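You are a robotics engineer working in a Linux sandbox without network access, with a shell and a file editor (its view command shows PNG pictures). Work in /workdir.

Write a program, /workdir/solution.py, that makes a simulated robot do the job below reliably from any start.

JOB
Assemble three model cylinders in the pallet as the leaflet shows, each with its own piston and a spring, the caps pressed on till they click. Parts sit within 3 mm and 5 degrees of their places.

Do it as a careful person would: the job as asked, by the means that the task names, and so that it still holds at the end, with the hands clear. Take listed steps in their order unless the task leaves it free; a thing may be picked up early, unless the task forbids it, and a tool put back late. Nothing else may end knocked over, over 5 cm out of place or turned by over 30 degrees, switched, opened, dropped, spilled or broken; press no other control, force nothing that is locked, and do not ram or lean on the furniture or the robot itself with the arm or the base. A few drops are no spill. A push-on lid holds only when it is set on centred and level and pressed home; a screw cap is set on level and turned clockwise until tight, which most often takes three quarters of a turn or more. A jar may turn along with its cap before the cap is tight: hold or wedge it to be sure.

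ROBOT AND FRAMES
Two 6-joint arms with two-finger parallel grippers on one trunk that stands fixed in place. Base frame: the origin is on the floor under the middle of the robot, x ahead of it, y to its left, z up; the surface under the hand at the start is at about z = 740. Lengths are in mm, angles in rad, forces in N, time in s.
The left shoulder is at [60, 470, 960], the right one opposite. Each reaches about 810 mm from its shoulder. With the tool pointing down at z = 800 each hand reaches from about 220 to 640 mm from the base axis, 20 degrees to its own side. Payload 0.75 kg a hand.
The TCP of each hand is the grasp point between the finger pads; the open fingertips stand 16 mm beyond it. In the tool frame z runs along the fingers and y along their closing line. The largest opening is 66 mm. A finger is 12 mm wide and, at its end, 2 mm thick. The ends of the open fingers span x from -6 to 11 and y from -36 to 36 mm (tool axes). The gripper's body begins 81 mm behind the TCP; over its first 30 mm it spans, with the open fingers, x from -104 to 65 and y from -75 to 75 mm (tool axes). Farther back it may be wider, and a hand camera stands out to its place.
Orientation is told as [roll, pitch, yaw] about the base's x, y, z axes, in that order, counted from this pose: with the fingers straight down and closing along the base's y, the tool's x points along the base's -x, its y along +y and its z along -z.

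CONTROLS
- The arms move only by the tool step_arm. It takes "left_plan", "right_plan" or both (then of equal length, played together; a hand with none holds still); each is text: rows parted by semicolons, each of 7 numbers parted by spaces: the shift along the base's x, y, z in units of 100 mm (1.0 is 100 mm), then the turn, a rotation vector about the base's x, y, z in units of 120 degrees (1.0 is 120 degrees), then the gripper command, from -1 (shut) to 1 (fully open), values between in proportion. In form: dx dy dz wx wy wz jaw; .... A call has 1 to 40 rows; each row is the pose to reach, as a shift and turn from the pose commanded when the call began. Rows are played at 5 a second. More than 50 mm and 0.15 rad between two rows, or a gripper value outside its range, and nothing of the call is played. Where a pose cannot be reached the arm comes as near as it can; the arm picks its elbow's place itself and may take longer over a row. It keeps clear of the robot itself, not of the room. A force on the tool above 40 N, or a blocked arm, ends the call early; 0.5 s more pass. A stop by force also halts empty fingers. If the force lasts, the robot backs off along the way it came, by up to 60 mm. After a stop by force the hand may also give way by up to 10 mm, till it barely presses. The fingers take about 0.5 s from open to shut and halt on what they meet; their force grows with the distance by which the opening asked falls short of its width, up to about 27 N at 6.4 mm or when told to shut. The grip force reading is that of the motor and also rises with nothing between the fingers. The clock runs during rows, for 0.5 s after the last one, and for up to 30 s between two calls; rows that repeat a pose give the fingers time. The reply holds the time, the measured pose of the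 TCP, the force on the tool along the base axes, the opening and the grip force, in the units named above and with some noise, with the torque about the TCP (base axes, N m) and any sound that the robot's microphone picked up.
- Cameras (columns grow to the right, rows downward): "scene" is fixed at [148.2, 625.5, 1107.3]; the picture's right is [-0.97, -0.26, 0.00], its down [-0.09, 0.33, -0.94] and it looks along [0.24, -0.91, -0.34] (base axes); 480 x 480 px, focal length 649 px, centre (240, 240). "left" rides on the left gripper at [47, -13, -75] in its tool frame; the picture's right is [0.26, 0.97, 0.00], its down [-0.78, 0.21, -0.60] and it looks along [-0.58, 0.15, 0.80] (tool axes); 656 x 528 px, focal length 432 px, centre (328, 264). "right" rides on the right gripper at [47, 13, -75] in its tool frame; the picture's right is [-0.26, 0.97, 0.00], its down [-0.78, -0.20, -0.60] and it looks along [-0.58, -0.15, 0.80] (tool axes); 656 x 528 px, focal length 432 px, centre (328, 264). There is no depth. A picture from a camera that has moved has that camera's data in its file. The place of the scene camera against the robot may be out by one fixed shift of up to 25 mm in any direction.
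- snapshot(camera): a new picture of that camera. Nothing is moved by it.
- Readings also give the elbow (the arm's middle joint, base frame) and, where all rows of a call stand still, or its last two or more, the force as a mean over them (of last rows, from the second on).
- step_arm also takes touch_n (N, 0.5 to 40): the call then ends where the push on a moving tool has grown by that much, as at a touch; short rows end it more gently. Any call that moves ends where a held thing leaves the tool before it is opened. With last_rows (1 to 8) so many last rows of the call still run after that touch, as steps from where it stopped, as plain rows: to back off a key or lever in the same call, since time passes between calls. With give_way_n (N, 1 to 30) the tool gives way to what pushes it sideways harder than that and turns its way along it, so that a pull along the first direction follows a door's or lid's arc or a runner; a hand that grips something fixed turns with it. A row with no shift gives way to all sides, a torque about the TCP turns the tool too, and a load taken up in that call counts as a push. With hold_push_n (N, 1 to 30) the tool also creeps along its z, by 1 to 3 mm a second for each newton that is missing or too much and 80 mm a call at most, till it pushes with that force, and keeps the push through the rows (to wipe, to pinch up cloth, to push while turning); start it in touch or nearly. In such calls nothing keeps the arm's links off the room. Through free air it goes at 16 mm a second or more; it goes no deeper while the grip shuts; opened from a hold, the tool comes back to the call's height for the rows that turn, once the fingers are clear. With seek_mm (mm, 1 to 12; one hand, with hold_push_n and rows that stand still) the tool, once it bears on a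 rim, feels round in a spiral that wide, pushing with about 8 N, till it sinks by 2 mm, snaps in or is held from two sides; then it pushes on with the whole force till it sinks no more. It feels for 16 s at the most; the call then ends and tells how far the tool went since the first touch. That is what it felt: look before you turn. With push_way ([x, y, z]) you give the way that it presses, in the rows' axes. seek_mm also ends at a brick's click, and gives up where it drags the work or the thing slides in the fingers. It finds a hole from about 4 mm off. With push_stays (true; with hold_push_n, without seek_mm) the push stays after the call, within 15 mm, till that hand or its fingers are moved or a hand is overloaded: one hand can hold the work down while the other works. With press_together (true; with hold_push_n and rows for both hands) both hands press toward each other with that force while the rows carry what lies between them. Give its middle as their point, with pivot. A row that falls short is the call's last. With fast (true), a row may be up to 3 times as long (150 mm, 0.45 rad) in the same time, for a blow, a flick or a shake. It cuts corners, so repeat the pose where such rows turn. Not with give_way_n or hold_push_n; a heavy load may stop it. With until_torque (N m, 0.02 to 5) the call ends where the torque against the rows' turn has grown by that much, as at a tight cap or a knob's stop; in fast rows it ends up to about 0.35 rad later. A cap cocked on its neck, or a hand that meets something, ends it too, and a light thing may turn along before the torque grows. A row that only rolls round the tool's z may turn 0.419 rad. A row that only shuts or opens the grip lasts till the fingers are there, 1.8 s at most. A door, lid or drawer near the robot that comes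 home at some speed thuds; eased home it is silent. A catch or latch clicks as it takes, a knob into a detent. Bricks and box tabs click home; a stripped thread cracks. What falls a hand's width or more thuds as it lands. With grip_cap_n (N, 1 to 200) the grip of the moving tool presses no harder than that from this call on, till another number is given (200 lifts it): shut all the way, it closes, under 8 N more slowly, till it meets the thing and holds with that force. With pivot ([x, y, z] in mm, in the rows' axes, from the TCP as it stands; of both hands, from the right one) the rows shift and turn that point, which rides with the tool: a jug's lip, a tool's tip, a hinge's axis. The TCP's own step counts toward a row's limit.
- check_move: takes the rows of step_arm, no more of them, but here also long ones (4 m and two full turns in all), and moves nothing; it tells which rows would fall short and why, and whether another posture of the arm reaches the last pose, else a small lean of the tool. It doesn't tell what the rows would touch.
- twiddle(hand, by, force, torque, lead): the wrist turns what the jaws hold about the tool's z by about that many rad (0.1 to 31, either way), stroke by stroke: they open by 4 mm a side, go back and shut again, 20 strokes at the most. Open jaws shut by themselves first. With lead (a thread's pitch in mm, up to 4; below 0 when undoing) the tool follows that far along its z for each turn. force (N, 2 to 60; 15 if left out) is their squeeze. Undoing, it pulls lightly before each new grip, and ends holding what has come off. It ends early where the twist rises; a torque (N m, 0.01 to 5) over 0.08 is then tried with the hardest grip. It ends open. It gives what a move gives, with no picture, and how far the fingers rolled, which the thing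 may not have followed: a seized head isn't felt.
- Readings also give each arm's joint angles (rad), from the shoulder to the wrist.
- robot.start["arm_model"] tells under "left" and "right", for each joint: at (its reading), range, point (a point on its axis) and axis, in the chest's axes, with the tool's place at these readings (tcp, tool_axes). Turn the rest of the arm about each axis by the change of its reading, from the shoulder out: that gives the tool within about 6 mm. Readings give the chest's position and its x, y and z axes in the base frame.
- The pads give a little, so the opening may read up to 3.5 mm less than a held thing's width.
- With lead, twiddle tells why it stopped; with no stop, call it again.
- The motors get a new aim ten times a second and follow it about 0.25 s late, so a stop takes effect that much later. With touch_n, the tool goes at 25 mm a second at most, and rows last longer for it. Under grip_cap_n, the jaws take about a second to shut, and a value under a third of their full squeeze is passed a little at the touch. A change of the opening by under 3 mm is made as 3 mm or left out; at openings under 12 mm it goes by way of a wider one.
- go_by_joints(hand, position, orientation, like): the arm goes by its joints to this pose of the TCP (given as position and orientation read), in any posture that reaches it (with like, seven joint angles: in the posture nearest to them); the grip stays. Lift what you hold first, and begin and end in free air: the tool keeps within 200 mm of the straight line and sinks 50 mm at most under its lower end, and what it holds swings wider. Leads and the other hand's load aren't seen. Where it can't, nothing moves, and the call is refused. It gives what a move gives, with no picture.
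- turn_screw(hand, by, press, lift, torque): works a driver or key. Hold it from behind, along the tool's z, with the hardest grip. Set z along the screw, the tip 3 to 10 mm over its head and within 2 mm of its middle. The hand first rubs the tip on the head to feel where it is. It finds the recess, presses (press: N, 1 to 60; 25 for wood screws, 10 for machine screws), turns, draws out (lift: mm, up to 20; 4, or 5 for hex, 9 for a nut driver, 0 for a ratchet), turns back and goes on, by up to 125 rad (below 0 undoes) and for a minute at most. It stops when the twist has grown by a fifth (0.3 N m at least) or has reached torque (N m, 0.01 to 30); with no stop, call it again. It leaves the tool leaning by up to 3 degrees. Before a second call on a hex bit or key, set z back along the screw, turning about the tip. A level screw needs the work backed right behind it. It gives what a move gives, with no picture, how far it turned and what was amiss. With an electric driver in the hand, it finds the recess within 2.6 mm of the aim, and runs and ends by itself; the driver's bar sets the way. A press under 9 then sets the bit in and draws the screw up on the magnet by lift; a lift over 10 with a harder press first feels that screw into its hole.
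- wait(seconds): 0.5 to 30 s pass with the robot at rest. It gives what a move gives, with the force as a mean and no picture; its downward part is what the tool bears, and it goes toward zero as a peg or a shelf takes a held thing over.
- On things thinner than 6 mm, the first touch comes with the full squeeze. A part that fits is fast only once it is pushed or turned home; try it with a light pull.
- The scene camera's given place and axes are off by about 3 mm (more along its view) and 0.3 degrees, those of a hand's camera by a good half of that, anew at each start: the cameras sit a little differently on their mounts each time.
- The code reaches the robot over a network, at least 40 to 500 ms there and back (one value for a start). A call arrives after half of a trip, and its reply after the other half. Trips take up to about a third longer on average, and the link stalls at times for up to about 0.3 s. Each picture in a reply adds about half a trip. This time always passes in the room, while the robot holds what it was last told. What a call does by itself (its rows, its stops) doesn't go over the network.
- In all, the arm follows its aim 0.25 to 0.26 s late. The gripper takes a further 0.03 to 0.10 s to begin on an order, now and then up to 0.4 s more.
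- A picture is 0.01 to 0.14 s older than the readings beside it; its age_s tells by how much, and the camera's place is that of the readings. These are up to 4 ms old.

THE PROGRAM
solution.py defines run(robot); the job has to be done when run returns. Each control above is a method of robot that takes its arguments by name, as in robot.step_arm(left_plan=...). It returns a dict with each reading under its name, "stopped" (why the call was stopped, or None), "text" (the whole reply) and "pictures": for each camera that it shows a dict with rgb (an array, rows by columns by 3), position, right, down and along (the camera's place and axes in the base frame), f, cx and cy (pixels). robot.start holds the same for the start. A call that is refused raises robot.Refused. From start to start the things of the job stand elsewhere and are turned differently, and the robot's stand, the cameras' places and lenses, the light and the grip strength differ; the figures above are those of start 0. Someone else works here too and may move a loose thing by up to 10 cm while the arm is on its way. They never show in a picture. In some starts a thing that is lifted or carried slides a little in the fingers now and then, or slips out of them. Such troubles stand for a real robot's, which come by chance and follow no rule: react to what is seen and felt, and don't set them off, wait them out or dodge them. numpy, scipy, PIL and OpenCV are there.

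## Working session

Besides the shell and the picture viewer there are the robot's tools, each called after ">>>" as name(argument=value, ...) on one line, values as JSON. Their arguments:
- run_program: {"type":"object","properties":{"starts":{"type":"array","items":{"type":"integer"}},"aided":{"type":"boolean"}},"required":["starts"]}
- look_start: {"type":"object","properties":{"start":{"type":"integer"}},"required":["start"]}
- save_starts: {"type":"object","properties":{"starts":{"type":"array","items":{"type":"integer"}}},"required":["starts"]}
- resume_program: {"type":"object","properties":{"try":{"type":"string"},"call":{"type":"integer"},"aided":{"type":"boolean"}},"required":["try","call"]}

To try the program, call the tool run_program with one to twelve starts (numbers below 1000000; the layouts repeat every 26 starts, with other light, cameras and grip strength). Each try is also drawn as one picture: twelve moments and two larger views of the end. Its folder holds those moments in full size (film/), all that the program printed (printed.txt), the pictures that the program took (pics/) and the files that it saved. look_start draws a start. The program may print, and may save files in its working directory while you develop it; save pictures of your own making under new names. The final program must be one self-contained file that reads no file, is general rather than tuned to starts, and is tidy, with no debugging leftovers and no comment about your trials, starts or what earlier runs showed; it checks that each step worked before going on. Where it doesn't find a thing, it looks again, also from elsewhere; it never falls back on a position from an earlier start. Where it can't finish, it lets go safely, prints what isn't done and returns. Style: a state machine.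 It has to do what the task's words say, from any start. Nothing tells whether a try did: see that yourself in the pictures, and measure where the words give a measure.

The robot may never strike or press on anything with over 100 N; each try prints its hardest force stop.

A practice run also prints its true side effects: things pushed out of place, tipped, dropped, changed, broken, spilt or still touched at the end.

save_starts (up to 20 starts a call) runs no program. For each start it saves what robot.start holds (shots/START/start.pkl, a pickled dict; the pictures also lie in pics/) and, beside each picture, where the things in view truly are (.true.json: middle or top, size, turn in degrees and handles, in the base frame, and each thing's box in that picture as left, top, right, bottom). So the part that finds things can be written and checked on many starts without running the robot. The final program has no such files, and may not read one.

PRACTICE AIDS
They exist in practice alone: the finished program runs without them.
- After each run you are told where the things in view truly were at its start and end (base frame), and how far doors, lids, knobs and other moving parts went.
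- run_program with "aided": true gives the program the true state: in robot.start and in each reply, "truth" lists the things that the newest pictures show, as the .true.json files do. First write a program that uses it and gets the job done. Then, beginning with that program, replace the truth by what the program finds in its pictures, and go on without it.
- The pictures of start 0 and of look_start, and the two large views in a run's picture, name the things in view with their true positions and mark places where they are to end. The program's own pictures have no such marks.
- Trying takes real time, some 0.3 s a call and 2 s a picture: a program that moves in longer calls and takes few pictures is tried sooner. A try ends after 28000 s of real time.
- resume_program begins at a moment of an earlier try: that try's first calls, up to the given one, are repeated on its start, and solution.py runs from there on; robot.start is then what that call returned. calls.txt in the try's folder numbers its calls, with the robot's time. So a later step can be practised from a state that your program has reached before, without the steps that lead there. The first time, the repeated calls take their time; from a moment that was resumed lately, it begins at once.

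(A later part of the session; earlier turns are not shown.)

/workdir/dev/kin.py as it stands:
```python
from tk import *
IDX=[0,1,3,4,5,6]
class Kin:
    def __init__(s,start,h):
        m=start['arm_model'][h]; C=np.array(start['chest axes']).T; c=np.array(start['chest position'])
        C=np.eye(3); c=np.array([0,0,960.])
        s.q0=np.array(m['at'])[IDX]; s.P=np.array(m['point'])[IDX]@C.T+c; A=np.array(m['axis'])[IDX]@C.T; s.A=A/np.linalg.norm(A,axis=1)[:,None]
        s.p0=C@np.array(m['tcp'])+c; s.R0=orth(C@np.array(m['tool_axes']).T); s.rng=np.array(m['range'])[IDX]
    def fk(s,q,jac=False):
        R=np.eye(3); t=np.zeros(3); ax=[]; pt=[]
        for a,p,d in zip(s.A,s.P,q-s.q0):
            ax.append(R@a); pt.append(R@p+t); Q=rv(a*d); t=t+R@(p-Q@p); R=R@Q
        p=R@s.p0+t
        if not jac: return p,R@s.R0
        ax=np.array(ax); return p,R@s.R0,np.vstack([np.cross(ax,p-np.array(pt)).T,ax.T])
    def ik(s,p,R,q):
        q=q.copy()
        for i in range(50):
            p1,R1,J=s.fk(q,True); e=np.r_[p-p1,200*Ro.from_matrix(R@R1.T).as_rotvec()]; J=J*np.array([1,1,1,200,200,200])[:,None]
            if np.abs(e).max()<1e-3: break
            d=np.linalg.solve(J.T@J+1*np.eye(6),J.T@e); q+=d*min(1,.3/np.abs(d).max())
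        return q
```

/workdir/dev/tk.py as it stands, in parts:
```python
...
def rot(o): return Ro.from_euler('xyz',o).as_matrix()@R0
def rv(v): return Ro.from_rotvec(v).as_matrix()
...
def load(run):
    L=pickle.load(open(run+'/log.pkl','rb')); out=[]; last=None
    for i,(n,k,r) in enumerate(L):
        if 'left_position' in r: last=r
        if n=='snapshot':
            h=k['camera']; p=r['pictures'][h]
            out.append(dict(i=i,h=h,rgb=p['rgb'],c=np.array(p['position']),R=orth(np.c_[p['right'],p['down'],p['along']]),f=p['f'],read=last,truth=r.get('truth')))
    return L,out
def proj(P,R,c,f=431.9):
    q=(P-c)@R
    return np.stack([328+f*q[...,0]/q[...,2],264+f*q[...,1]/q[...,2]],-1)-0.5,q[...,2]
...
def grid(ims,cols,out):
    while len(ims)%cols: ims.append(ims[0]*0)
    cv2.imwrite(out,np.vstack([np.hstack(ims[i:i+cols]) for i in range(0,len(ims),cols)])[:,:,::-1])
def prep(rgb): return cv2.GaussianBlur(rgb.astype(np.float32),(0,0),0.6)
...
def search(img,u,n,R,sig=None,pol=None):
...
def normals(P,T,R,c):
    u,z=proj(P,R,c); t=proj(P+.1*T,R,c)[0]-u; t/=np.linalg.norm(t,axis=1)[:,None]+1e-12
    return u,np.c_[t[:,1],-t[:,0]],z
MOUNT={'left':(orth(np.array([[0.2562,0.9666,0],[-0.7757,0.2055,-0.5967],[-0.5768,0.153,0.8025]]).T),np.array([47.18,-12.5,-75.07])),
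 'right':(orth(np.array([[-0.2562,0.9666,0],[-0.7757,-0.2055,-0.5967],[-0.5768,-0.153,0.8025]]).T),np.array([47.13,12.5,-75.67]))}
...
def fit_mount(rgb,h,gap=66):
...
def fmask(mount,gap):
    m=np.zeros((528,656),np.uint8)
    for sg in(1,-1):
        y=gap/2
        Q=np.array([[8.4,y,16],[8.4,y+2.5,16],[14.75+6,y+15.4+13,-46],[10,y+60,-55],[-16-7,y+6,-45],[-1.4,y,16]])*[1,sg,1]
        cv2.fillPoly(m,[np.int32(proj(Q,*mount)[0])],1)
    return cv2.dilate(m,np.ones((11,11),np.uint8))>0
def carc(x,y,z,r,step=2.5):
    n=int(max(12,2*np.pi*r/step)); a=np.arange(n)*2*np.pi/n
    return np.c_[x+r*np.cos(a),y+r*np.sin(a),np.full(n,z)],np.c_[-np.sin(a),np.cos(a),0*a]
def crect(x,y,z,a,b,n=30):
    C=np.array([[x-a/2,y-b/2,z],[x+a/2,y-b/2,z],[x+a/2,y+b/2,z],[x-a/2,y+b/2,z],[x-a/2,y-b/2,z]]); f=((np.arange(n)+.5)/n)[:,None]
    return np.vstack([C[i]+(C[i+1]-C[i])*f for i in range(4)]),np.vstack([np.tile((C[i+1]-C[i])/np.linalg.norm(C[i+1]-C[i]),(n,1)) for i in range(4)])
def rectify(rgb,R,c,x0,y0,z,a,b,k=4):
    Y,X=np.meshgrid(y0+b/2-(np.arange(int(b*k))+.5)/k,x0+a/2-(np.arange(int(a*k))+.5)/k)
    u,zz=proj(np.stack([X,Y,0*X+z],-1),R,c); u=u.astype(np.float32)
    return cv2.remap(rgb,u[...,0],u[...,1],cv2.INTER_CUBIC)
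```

>>> run_program(starts=[9], aided=true)

```text
start 9: the program ran to its end; ended at 257 s after 144 calls; force stops 0; side effects: none; picture: runs/007_start9/film.png
truly, at the start (base frame, mm): wide-bore body middle [405.0, 50.0, 757.0], turned 90.0 degrees; wide piston middle [338.0, 105.0, 754.0], turned 90.0 degrees; return spring middle [338.0, -440.0, 751.0], turned 90.0 degrees; narrow-bore body middle [405.0, 160.0, 757.0], turned 90.0 degrees; narrow piston middle [338.0, 50.0, 754.0], turned 90.0 degrees; return spring middle [338.0, -330.0, 751.0], turned 90.0 degrees; wide-bore body middle [405.0, 105.0, 757.0], turned 90.0 degrees; wide piston middle [338.0, 160.0, 754.0], turned 90.0 degrees; return spring middle [338.0, -385.0, 751.0], turned 90.0 degrees; cylinder cap middle [405.0, -385.0, 759.0], turned 90.0 degrees; cylinder cap middle [405.0, -440.0, 759.0], turned 90.0 degrees; cylinder cap middle [405.0, -330.0, 759.0], turned 90.0 degrees; blue parts tray middle [373.0, 105.0, 746.0], turned -90.0 degrees; assembly pallet middle [378.0, -140.0, 752.0], turned -90.0 degrees; upper coils middle [338.0, -330.0, 759.0], slid to 0.0 (shut 0.0, open 8.0); leaflet middle [597.0, -118.0, 873.0], turned -95.0 degrees
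truly, at the end (base frame, mm): wide-bore body middle [405.0, 50.0, 757.0], turned 90.0 degrees; wide piston middle [338.0, 105.0, 754.0], turned 90.0 degrees; return spring middle [338.0, -440.0, 751.0], turned 90.0 degrees; narrow-bore body middle [405.0, 160.0, 757.0], turned 90.0 degrees; narrow piston middle [338.0, 50.0, 754.0], turned 90.0 degrees; return spring middle [338.0, -330.0, 751.0], turned 90.0 degrees; wide-bore body middle [405.0, 105.0, 757.0], turned 90.0 degrees; wide piston middle [338.0, 160.0, 754.0], turned 90.0 degrees; return spring middle [338.0, -385.0, 751.0], turned 90.0 degrees; cylinder cap middle [405.0, -385.0, 759.0], turned 90.0 degrees; cylinder cap middle [405.0, -440.0, 759.0], turned 90.0 degrees; cylinder cap middle [405.0, -330.0, 759.0], turned 90.0 degrees; upper coils middle [338.0, -330.0, 759.0], slid to 0.0 (shut 0.0, open 8.0); upper coils middle [338.0, -385.0, 759.0], slid to 0.0 (shut 0.0, open 8.0); green parts tray middle [373.0, -385.0, 749.0], turned -90.0 degrees; upper coils middle [338.0, -440.0, 759.0], slid to 0.0 (shut 0.0, open 8.0)
truly, parts that move: upper coils slides from 0 (shut) to 8 (open) mm: 0 at the start, 0 to 0 on the way, 0 at the end
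skip left [378. -80. 764.] 223.26738406282857 -2.5509151630882982
```

```bash
cd /workdir; cat > dev/t7.py <<'E'
from kin import *
L,S=load('runs/007_start9'); st=L[0][2]
MT={h:fit_mount(st['pictures'][h]['rgb'],h) for h in MOUNT}
FM={h:fmask(MT[h],66) for h in MOUNT}
for s in S:
    h=s['h']; s['img']=prep(s['rgb']); s['p']=np.array(s['read'][h+'_position']); s['Rt']=rot(s['read'][h+'_orientation'])
    s['Rt']=s['R']@MOUNT[h][0].T; s['p']=s['c']-s['Rt']@MOUNT[h][1]
def camof(s,v):
    R=rv(v[3:]/100)@s['Rt']; return R@MT[s['h']][0],s['p']+v[:3]+R@MT[s['h']][1]
def cat(cs): return np.vstack([c[0] for c in cs]),np.vstack([c[1] for c in cs])
def silrect(x,y,z0,z1,a,b,c):
    P,T=crect(x,y,z1,a,b); N=np.c_[T[:,1],-T[:,0],0*T[:,0]]
    P[((c-P)*N).sum(1)>0,2]=z0
    return P,T
def known(c):
    cs=[silrect(373,105,740,752,150,185,c),silrect(373,-385,740,752,150,185,c),silrect(378,-140,740,750,100,224,c)]
    for k in(-1,0,1): cs+=[carc(405,105+55*k,770,20),carc(405,-385+55*k,764,20)]
    return cat(cs)
def vis(s,u,z):
    ok=(z>30)&(u[:,0]>3)&(u[:,0]<652)&(u[:,1]>3)&(u[:,1]<524); i=np.int32(np.clip(u,0,[655,527]))
    return ok&~FM[s['h']][i[:,1],i[:,0]]
def refine(views,v,model,ranges,prior=.01):
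    for Rg in ranges:
        D=[]
        for s in views:
            R,c=camof(s,v); P,T=model(c); u,n,z=normals(P,T,R,c); ok=vis(s,u,z)
            if ok.sum()<3: continue
            P,u,n=P[ok],u[ok],n[ok]; d,m=search(s['img'],u,n,Rg); ok=m>5
            D.append((s,P[ok],(u+d[:,None]*n)[ok],n[ok]))
        v0=v.copy()
        r=least_squares(lambda v:np.concatenate([((proj(P,*camof(s,v))[0]-e)*n).sum(1) for s,P,e,n in D]+[(v-v0)*prior]),v,loss='cauchy',f_scale=max(.5,Rg/4),max_nfev=10); v=r.x
    return v,np.median(np.abs(r.fun)),len(r.fun)
if __name__=='__main__':
    for h in MT:
        V=[s for s in S if s['h']==h]
        v,e,n=refine(V,np.zeros(6),known,[40,40,30,30,20,20,15,10,10]); print(h,v,e,n)
        for s in V:
            s['v'],e,n=refine([s],v,known,[15,10,7,5,3,2],.3); print(h[0],s['i'],s['p'].round(),s['v'],'%.2f'%e,n)
    pickle.dump([s['v'] for s in S],open('/tmp/v7.pkl','wb'))
    grid([rectify(S[i]['rgb'],*camof(S[i],S[i]['v']),378,-140,764,120,240,4) for i in[0,2,3,6,11,13]],2,'/tmp/v/a.png')
E
python3 dev/t7.py
```

```text
left [-1.69 -5.69 -1.64  2.51 -7.03 -9.86] 1.8442438257596474 7464
l 75 [321. 132. 908.] [ 0.18 -3.73 -0.78  2.4  -5.79 -9.86] 0.26 252
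l 78 [350. 120. 804.] [ -0.04  -4.21  -0.68   2.2   -4.93 -11.15] 0.34 187
l 80 [335. 129. 808.] [ -2.41  -6.7    1.18   2.43  -4.96 -12.  ] 0.29 180
l 83 [286. 158. 885.] [ -2.16  -7.15   1.94   3.23  -6.15 -10.91] 0.37 251
l 85 [307. 195. 902.] [ -0.96  -3.61   0.63   3.22  -6.26 -10.63] 0.42 475
l 87 [340. 175. 851.] [ -0.23  -6.08   1.35   3.3   -5.06 -11.47] 0.22 131
l 90 [320. 180. 947.] [ 1.65  0.16  1.46  1.19 -5.06 -9.55] 0.32 173
l 92 [374. 180. 822.] [  0.13  -3.31   0.29   2.95  -4.63 -11.29] 0.24 208
l 95 [349. 181. 909.] [ 0.62 -2.56 -1.15  2.92 -5.7  -9.92] 0.18 153
l 97 [334. 195. 852.] [ -1.29  -6.45   1.69   3.79  -5.14 -11.6 ] 0.30 170
l 99 [293. 136. 856.] [ -3.43  -6.12   0.77   2.49  -6.44 -11.3 ] 0.38 500
l 102 [301.  84. 846.] [ -0.57  -6.31   0.6    2.46  -5.19 -10.69] 0.38 214
l 104 [322.  67. 821.] [ -0.08  -4.21  -0.91   1.74  -5.19 -10.61] 0.37 171
l 107 [317.  85. 843.] [ -0.09  -4.96  -0.36   2.12  -5.04 -10.5 ] 0.33 239
l 109 [281. 165. 903.] [ -2.35  -4.61   0.5    2.83  -7.03 -10.51] 0.44 583
l 111 [346.  19. 900.] [-1.49 -5.05  1.49  2.69 -6.32 -8.93] 0.27 425
l 114 [298. -51. 892.] [ 0.24 -7.89 -1.62  2.66 -6.52 -7.8 ] 0.24 177
l 117 [302. -29. 854.] [-0.82 -8.41 -1.45  3.58 -7.03 -9.91] 0.25 136
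l 119 [291. -37. 904.] [ 0.96 -8.2  -0.98  2.6  -6.28 -8.07] 0.24 190
l 121 [273.  48. 923.] [ 1.16 -8.16 -2.11  2.76 -6.39 -8.7 ] 0.32 285
l 124 [326.  54. 922.] [-0.49 -4.67 -1.37  1.74 -6.15 -8.51] 0.35 384
l 126 [326.  20. 832.] [  0.08  -5.43   0.65   1.77  -4.66 -10.28] 0.18 139
l 129 [333.  85. 909.] [-0.15 -4.02 -0.67  2.27 -6.15 -9.59] 0.38 555
l 131 [294.  70. 865.] [ -1.51  -6.68   0.25   2.24  -6.17 -10.86] 0.47 269
l 133 [360. -52. 851.] [-1.55 -3.12 -1.9   1.53 -6.74 -7.4 ] 0.23 357
l 136 [345. -38. 812.] [ -3.17  -6.93  -3.55   1.27  -7.56 -10.58] 0.55 287
l 138 [328. -53. 848.] [-2.16 -8.06 -4.43  3.44 -9.16 -8.4 ] 0.33 108
l 141 [318. -78. 841.] [ 1.28 -7.32  0.69  2.69 -4.38 -6.64] 0.15 110
l 143 [298. -41. 837.] [ -2.83 -11.16   4.96   5.05  -3.9   -9.99] 0.43 116
right [-1.58 -1.2   1.32 -3.43 -0.55  2.71] 1.8769022450349193 6412
r 2 [ 283. -156.  858.] [-5.67 -5.79 -1.55 -1.2  -3.88  3.73] 0.33 129
r 5 [ 299. -182.  940.] [ 1.43 -3.96  4.51 -2.39  0.46  3.35] 0.23 190
r 7 [ 304. -189.  918.] [ 7.48  2.51  5.96 -4.46  3.73  1.84] 0.39 177
r 10 [ 341. -165.  807.] [-4.23 -1.15 -1.55 -2.94 -2.14  3.4 ] 0.10 64
r 12 [ 312. -167.  839.] [-5.44 -5.74 -0.18 -0.45 -2.56  4.34] 0.18 100
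r 14 [ 333. -218.  880.] [ 3.37  0.3   8.52 -2.72  4.17  3.27] 0.29 158
r 17 [ 348. -226.  841.] [ 1.99 -2.52  3.1  -2.67  2.33  3.71] 0.32 130
r 19 [ 346. -243.  845.] [ 1.78 -3.06 -1.53 -2.22  0.57  3.93] 0.53 287
r 22 [ 263. -263.  917.] [ 0.1  -8.74  9.35 -0.92  2.1   5.52] 0.46 205
r 24 [ 353. -232.  854.] [ 2.88 -2.4   2.69 -3.04  2.53  3.27] 0.33 204
r 26 [ 345. -114.  888.] [ 0.99 -3.71  0.72 -2.55 -0.7   2.76] 0.24 193
r 29 [ 329. -174.  900.] [-1.26 -2.93 -0.17 -2.97 -0.62  2.81] 0.42 306
r 31 [ 349. -105.  815.] [-2.01 -6.26  4.4  -1.98  0.33  3.83] 0.16 86
r 34 [ 354. -116.  813.] [-1.48 -6.51  2.01 -2.63  0.39  3.34] 0.33 256
r 36 [ 344. -137.  884.] [ 1.67 -3.6   0.56 -2.52 -0.04  2.82] 0.37 296
r 38 [ 303. -404.  869.] [-0.19 -1.15  0.55 -2.62  1.94  3.31] 0.29 248
r 41 [ 317. -398.  815.] [ 1.19  0.41 -0.64 -2.36  2.43  3.87] 0.20 178
r 43 [ 307. -406.  914.] [ 1.51 -3.14  2.22 -2.29  2.57  3.28] 0.21 257
r 46 [ 344. -396.  837.] [ 1.   -2.19  1.43 -1.95  2.35  3.76] 0.12 207
r 48 [ 242. -383.  888.] [ 0.25 -4.11  1.89 -2.57  0.25  3.  ] 0.35 258
r 50 [ 343. -339.  849.] [ 1.43 -2.77  1.71 -2.12  2.    3.59] 0.13 204
r 53 [ 259. -325.  876.] [ 1.53 -3.51  1.45 -2.71 -0.68  3.  ] 0.34 258
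r 55 [ 320. -356.  828.] [ 0.46 -1.79  1.01 -1.69  2.6   4.78] 0.25 177
r 58 [ 302. -341.  943.] [  0.41 -10.77   4.15   0.26   1.58   4.82] 0.34 268
r 60 [ 282. -356.  923.] [ 0.51 -3.94  0.92 -2.59  1.17  2.92] 0.28 260
r 62 [355. -21. 802.] [ 0.66 -1.62  0.63 -2.69  0.38  2.95] 0.42 260
r 65 [293. -87. 881.] [-6.95 -1.73  7.14 -4.81 -0.67  0.53] 0.56 289
r 67 [314. -15. 826.] [-5.51 -1.46  0.78 -2.29 -4.13  1.22] 0.86 160
r 70 [346. -29. 923.] [ 1.06 -4.56  2.02 -2.44 -0.93  1.82] 0.25 287
r 72 [338.  -3. 827.] [-6.27  0.78  0.61 -4.56 -5.65  1.2 ] 0.38 171
```

View /tmp/v/a.png

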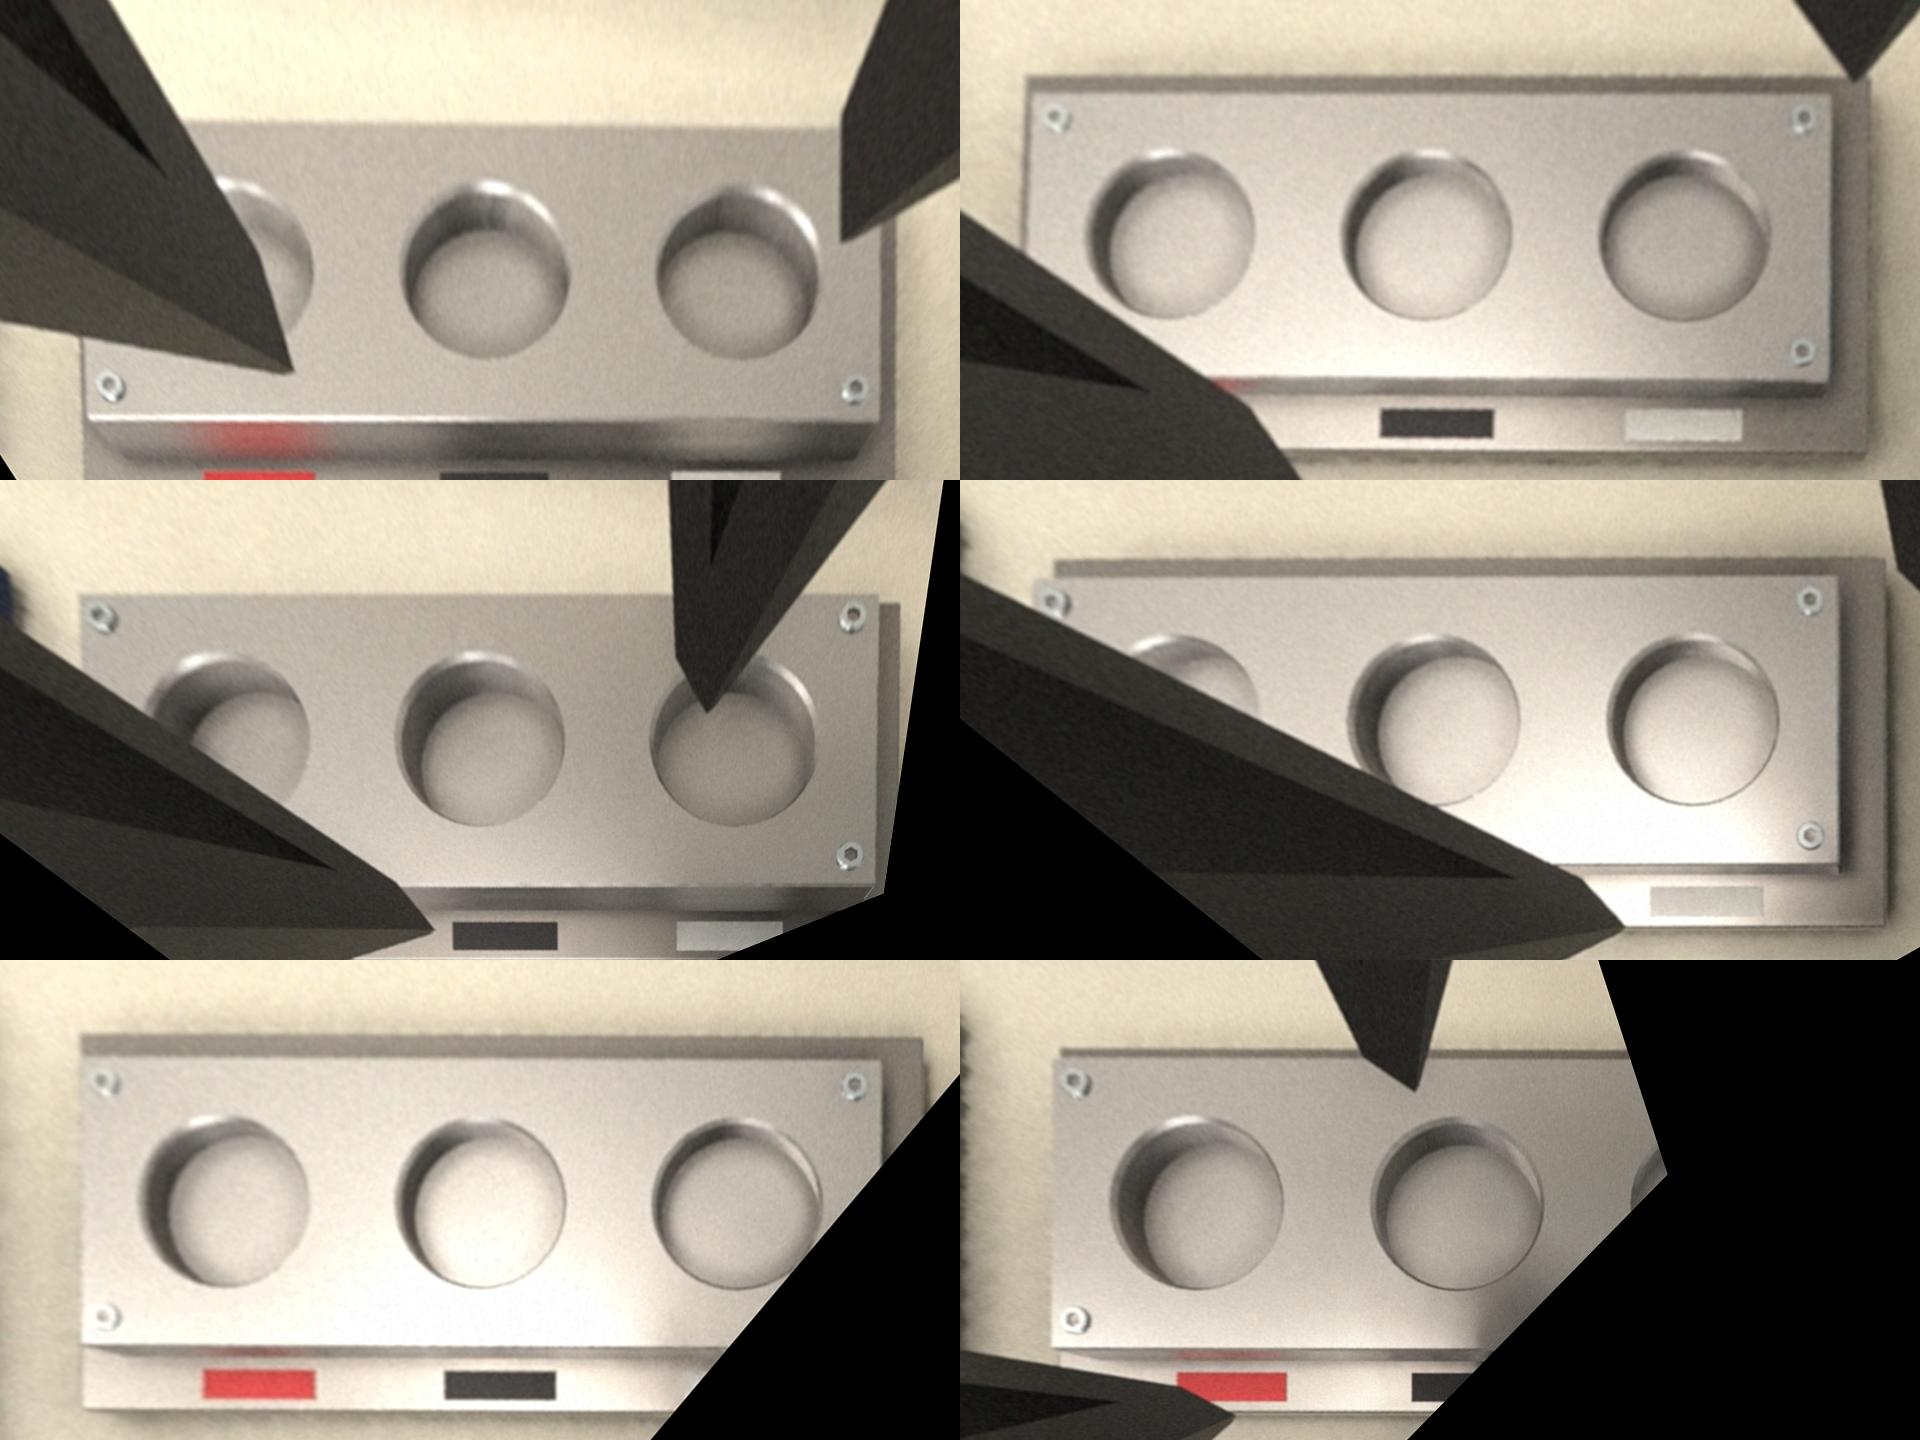

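```bash
cd /workdir; cat > dev/t8.py <<'E'
from t7 import *
from scipy.sparse import lil_matrix
V=pickle.load(open('/tmp/v7.pkl','rb'))
names='zb xb bw bl pr ps mx mw ml sx sy sr sz cr hr bor tw tl bx f'.split()
g0=np.array([750,380,72,200,21.3,64,335,7,28,29.3,93.5,3.5,765,15,4.3,10.3,150,185,378,1.])
def model(g,c):
    G=dict(zip(names,g)); x=G['xb']
    cs=[silrect(373,105,740,752,G['tw'],G['tl'],c),silrect(373,-385,740,752,G['tw'],G['tl'],c),crect(G['bx'],-140,G['zb'],100,224),crect(x,-140,764,G['bw'],G['bl'])]
    for k in(-1,0,1):
        cs+=[carc2(405,105+55*k,770,20),carc2(405,-385+55*k,764,20),carc2(405,105+55*k,770,G['cr']),carc2(405,-385+55*k,764,G['hr'],12),carc2(x,-140+k*G['ps'],764,G['pr']),crect(G['mx'],-140+k*G['ps'],G['zb'],G['mw'],G['ml'],5)]
    for a in(-1,1):
        for b in(-1,1): cs.append(carc2(x+a*G['sx'],-140+b*G['sy'],G['sz'],G['sr'],8))
    return cat(cs)
def carc2(x,y,z,r,n=40):
    a=np.arange(n)*2*np.pi/n
    return np.c_[x+r*np.cos(a),y+r*np.sin(a),np.full(n,z)],np.c_[-np.sin(a),np.cos(a),0*a]
def hidden(P,c):
    hid=np.zeros(len(P),bool)
    def at(z): return P+(c-P)*((z-P[:,2])/(c[2]-P[:,2]))[:,None]
    for z in(756,760,764):
        Q=at(z); hid|=(P[:,2]<z-2)&(abs(Q[:,0]-380)<37)&(abs(Q[:,1]+140)<101)
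    for z in(758,764,770):
        Q=at(z)
        for k in(-1,0,1):
            hid|=(P[:,2]<z-2)&(np.hypot(Q[:,0]-405,Q[:,1]-105-55*k)<21)
            if z<765: hid|=(P[:,2]<z-2)&(np.hypot(Q[:,0]-405,Q[:,1]+385-55*k)<21)
    return hid
if __name__=='__main__':
    g=g0.copy(); V=np.array(V)
    for i,s in enumerate(S):
        if s['h']=='right': V[i]=[1,-3,1,-2.5,0,3]
        else: V[i]=[-.5,-5,0,2.5,-5.5,-10]
    for Rg in[14,10,7,5,4,3,3,2,2]:
        D=[]
        for s,v in zip(S,V):
            R,c=camof(s,v); P,T=model(g,c); u,n,z=normals(P,T,R,c); ok=vis(s,u,z)&~hidden(P,c)&(z<400); idx=np.where(ok)[0]
            d,m=search(s['img'],u[idx],n[idx],Rg); k=m>4; D.append((idx[k],(u[idx]+d[:,None]*n[idx])[k],n[idx][k],c))
        for it in range(3):
            N=len(g)+V.size; H=np.zeros((N,N)); b=np.zeros(N); E=[]
            for i,(s,(idx,e,n,c0)) in enumerate(zip(S,D)):
                def f(g,v,P=None):
                    if P is None: P=model(g,c0)[0][idx]
                    return ((proj(P,*camof(s,v),431.9*g[-1])[0]-e)*n).sum(1)
                P=model(g,c0)[0][idx]; r=f(g,V[i],P)
                if it==0: Jg=np.array([(f(g+np.eye(len(g))[k]*1e-3,V[i])-r)/1e-3 for k in range(len(g))]).T; s['Jg']=Jg
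                J=np.c_[s['Jg'],np.array([(f(g,V[i]+np.eye(6)[k]*1e-3,P)-r)/1e-3 for k in range(6)]).T]
                w=1/(1+(r/max(.4,Rg/5))**2); ix=np.r_[:len(g),len(g)+6*i:len(g)+6*i+6]
                H[np.ix_(ix,ix)]+=J.T@(J*w[:,None]); b[ix]+=J.T@(w*r); E.append(r); s['e']=np.median(abs(r)); s['n']=len(r)
            H+=np.diag(np.r_[np.full(len(g)-1,1e4 if Rg>8 else 1.),1e12 if Rg>2 else 1,np.full(V.size,.5)]); d=-np.linalg.solve(H,b); g+=d[:len(g)]; V+=d[len(g):].reshape(-1,6)
        print(Rg,'%.2f'%np.median(abs(np.concatenate(E))),g)
    print({k:round(float(v),3) for k,v in zip(names,g)})
    print(np.array([s['e'] for s in S]))
    pickle.dump((g,V),open('/tmp/v8.pkl','wb'))
E
time python3 dev/t8.py
```

```text
14 1.27 [750.31 379.43  72.11 200.01  21.08  64.02 335.16   7.1   28.13  29.38  93.55   3.36 765.06  15.25   4.15  10.3  149.88 184.89 378.3    1.  ]
10 0.70 [750.58 378.94  72.14 200.03  21.02  64.03 335.29   7.18  28.24  29.4   93.56   3.2  765.08  15.3    4.08  10.3  149.79 184.83 378.53   1.  ]
7 0.47 [751.34 378.09  72.19 200.22  20.98  64.07 335.09   8.11  29.99  29.38  93.61   2.56 765.02  15.35   3.87  10.3  149.15 184.39 378.12   1.  ]
5 0.43 [751.37 378.    72.21 200.24  21.    64.08 335.06   8.12  30.03  29.38  93.6    2.36 764.77  15.39   3.87  10.3  149.09 184.32 378.08   1.  ]
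4 0.40 [751.31 377.98  72.24 200.24  21.04  64.08 335.08   8.13  30.04  29.31  93.55   2.34 764.57  15.4    3.87  10.3  149.09 184.28 378.08   1.  ]
3 0.38 [751.22 377.96  72.28 200.24  21.12  64.07 335.11   8.13  30.03  29.24  93.51   2.35 764.42  15.4    3.87  10.3  149.12 184.31 378.1    1.  ]
3 0.37 [751.15 377.98  72.26 200.23  21.2   64.06 335.14   8.13  30.04  29.2   93.48   2.34 764.32  15.4    3.87  10.3  149.13 184.31 378.12   1.  ]
2 0.35 [751.07 378.02  72.25 200.23  21.3   64.07 335.18   8.15  30.04  29.2   93.48   2.36 764.25  15.4    3.86  10.3  149.2  184.37 378.14   1.  ]
2 0.33 [751.01 378.07  72.14 200.21  21.37  64.08 335.22   8.16  30.04  29.2   93.47   2.37 764.18  15.4    3.86  10.3  149.22 184.39 378.18   1.  ]
{'zb': 751.011, 'xb': 378.073, 'bw': 72.14, 'bl': 200.213, 'pr': 21.369, 'ps': 64.084, 'mx': 335.215, 'mw': 8.156, 'ml': 30.045, 'sx': 29.195, 'sy': 93.466, 'sr': 2.375, 'sz': 764.175, 'cr': 15.397, 'hr': 3.856, 'bor': 10.3, 'tw': 149.222, 'tl': 184.385, 'bx': 378.184, 'f': 1.001}
[0.36 0.29 0.29 0.32 0.24 0.27 0.34 0.44 0.29 0.31 0.3  0.35 0.36 0.49 0.31 0.21 0.36 0.13 0.22 0.38 0.21 0.35 0.24 0.2  0.25 0.44 0.33 0.45 0.38 0.32 0.32 0.37 0.63 0.32 0.3  0.25 0.46 0.29 0.39
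 0.27 0.42 0.31 0.22 0.42 0.38 0.33 0.35 0.31 0.36 0.31 0.39 0.34 0.41 0.45 0.33 0.4  0.3  0.35 0.28]
real	0m31.911s
user	0m30.670s
sys	0m1.416s
```

```bash
cd /workdir; cat > dev/t9.py <<'E'
from t8 import *
g,V=pickle.load(open('/tmp/v8.pkl','rb'))
def tile(i,x,y,z,a,k,rings=()):
    im=rectify(S[i]['rgb'],*camof(S[i],V[i]),x,y,z,a,a,k)
    for r in rings:
        for t in np.arange(24)*np.pi/12: cv2.circle(im,(int((a/2+r*np.cos(t))*k*16-8),int((a/2+r*np.sin(t))*k*16-8)),12,(255,255,0),-1,cv2.LINE_AA,4)
    return im
ix={s['i']:k for k,s in enumerate(S)}
grid([tile(ix[10],378,-140,764,56,8,[20.5,22]),tile(ix[31],378,-76,764,56,8,[20.5,22]),tile(ix[17],378,-204,764,56,8,[20.5,22]),tile(ix[136],378,-76,764,56,8,[20.5,22]),
tile(ix[92],405,160,770,56,8,[8,15,20]),tile(ix[78],405,105,770,56,8,[10,15,20]),tile(ix[104],405,50,770,56,8,[10,15,20]),tile(ix[46],405,-385,764,56,8,[4,20])],4,'/tmp/v/a.png')
E
time python3 dev/t9.py
```

```text
real	0m2.909s
user	0m1.397s
sys	0m1.690s
```

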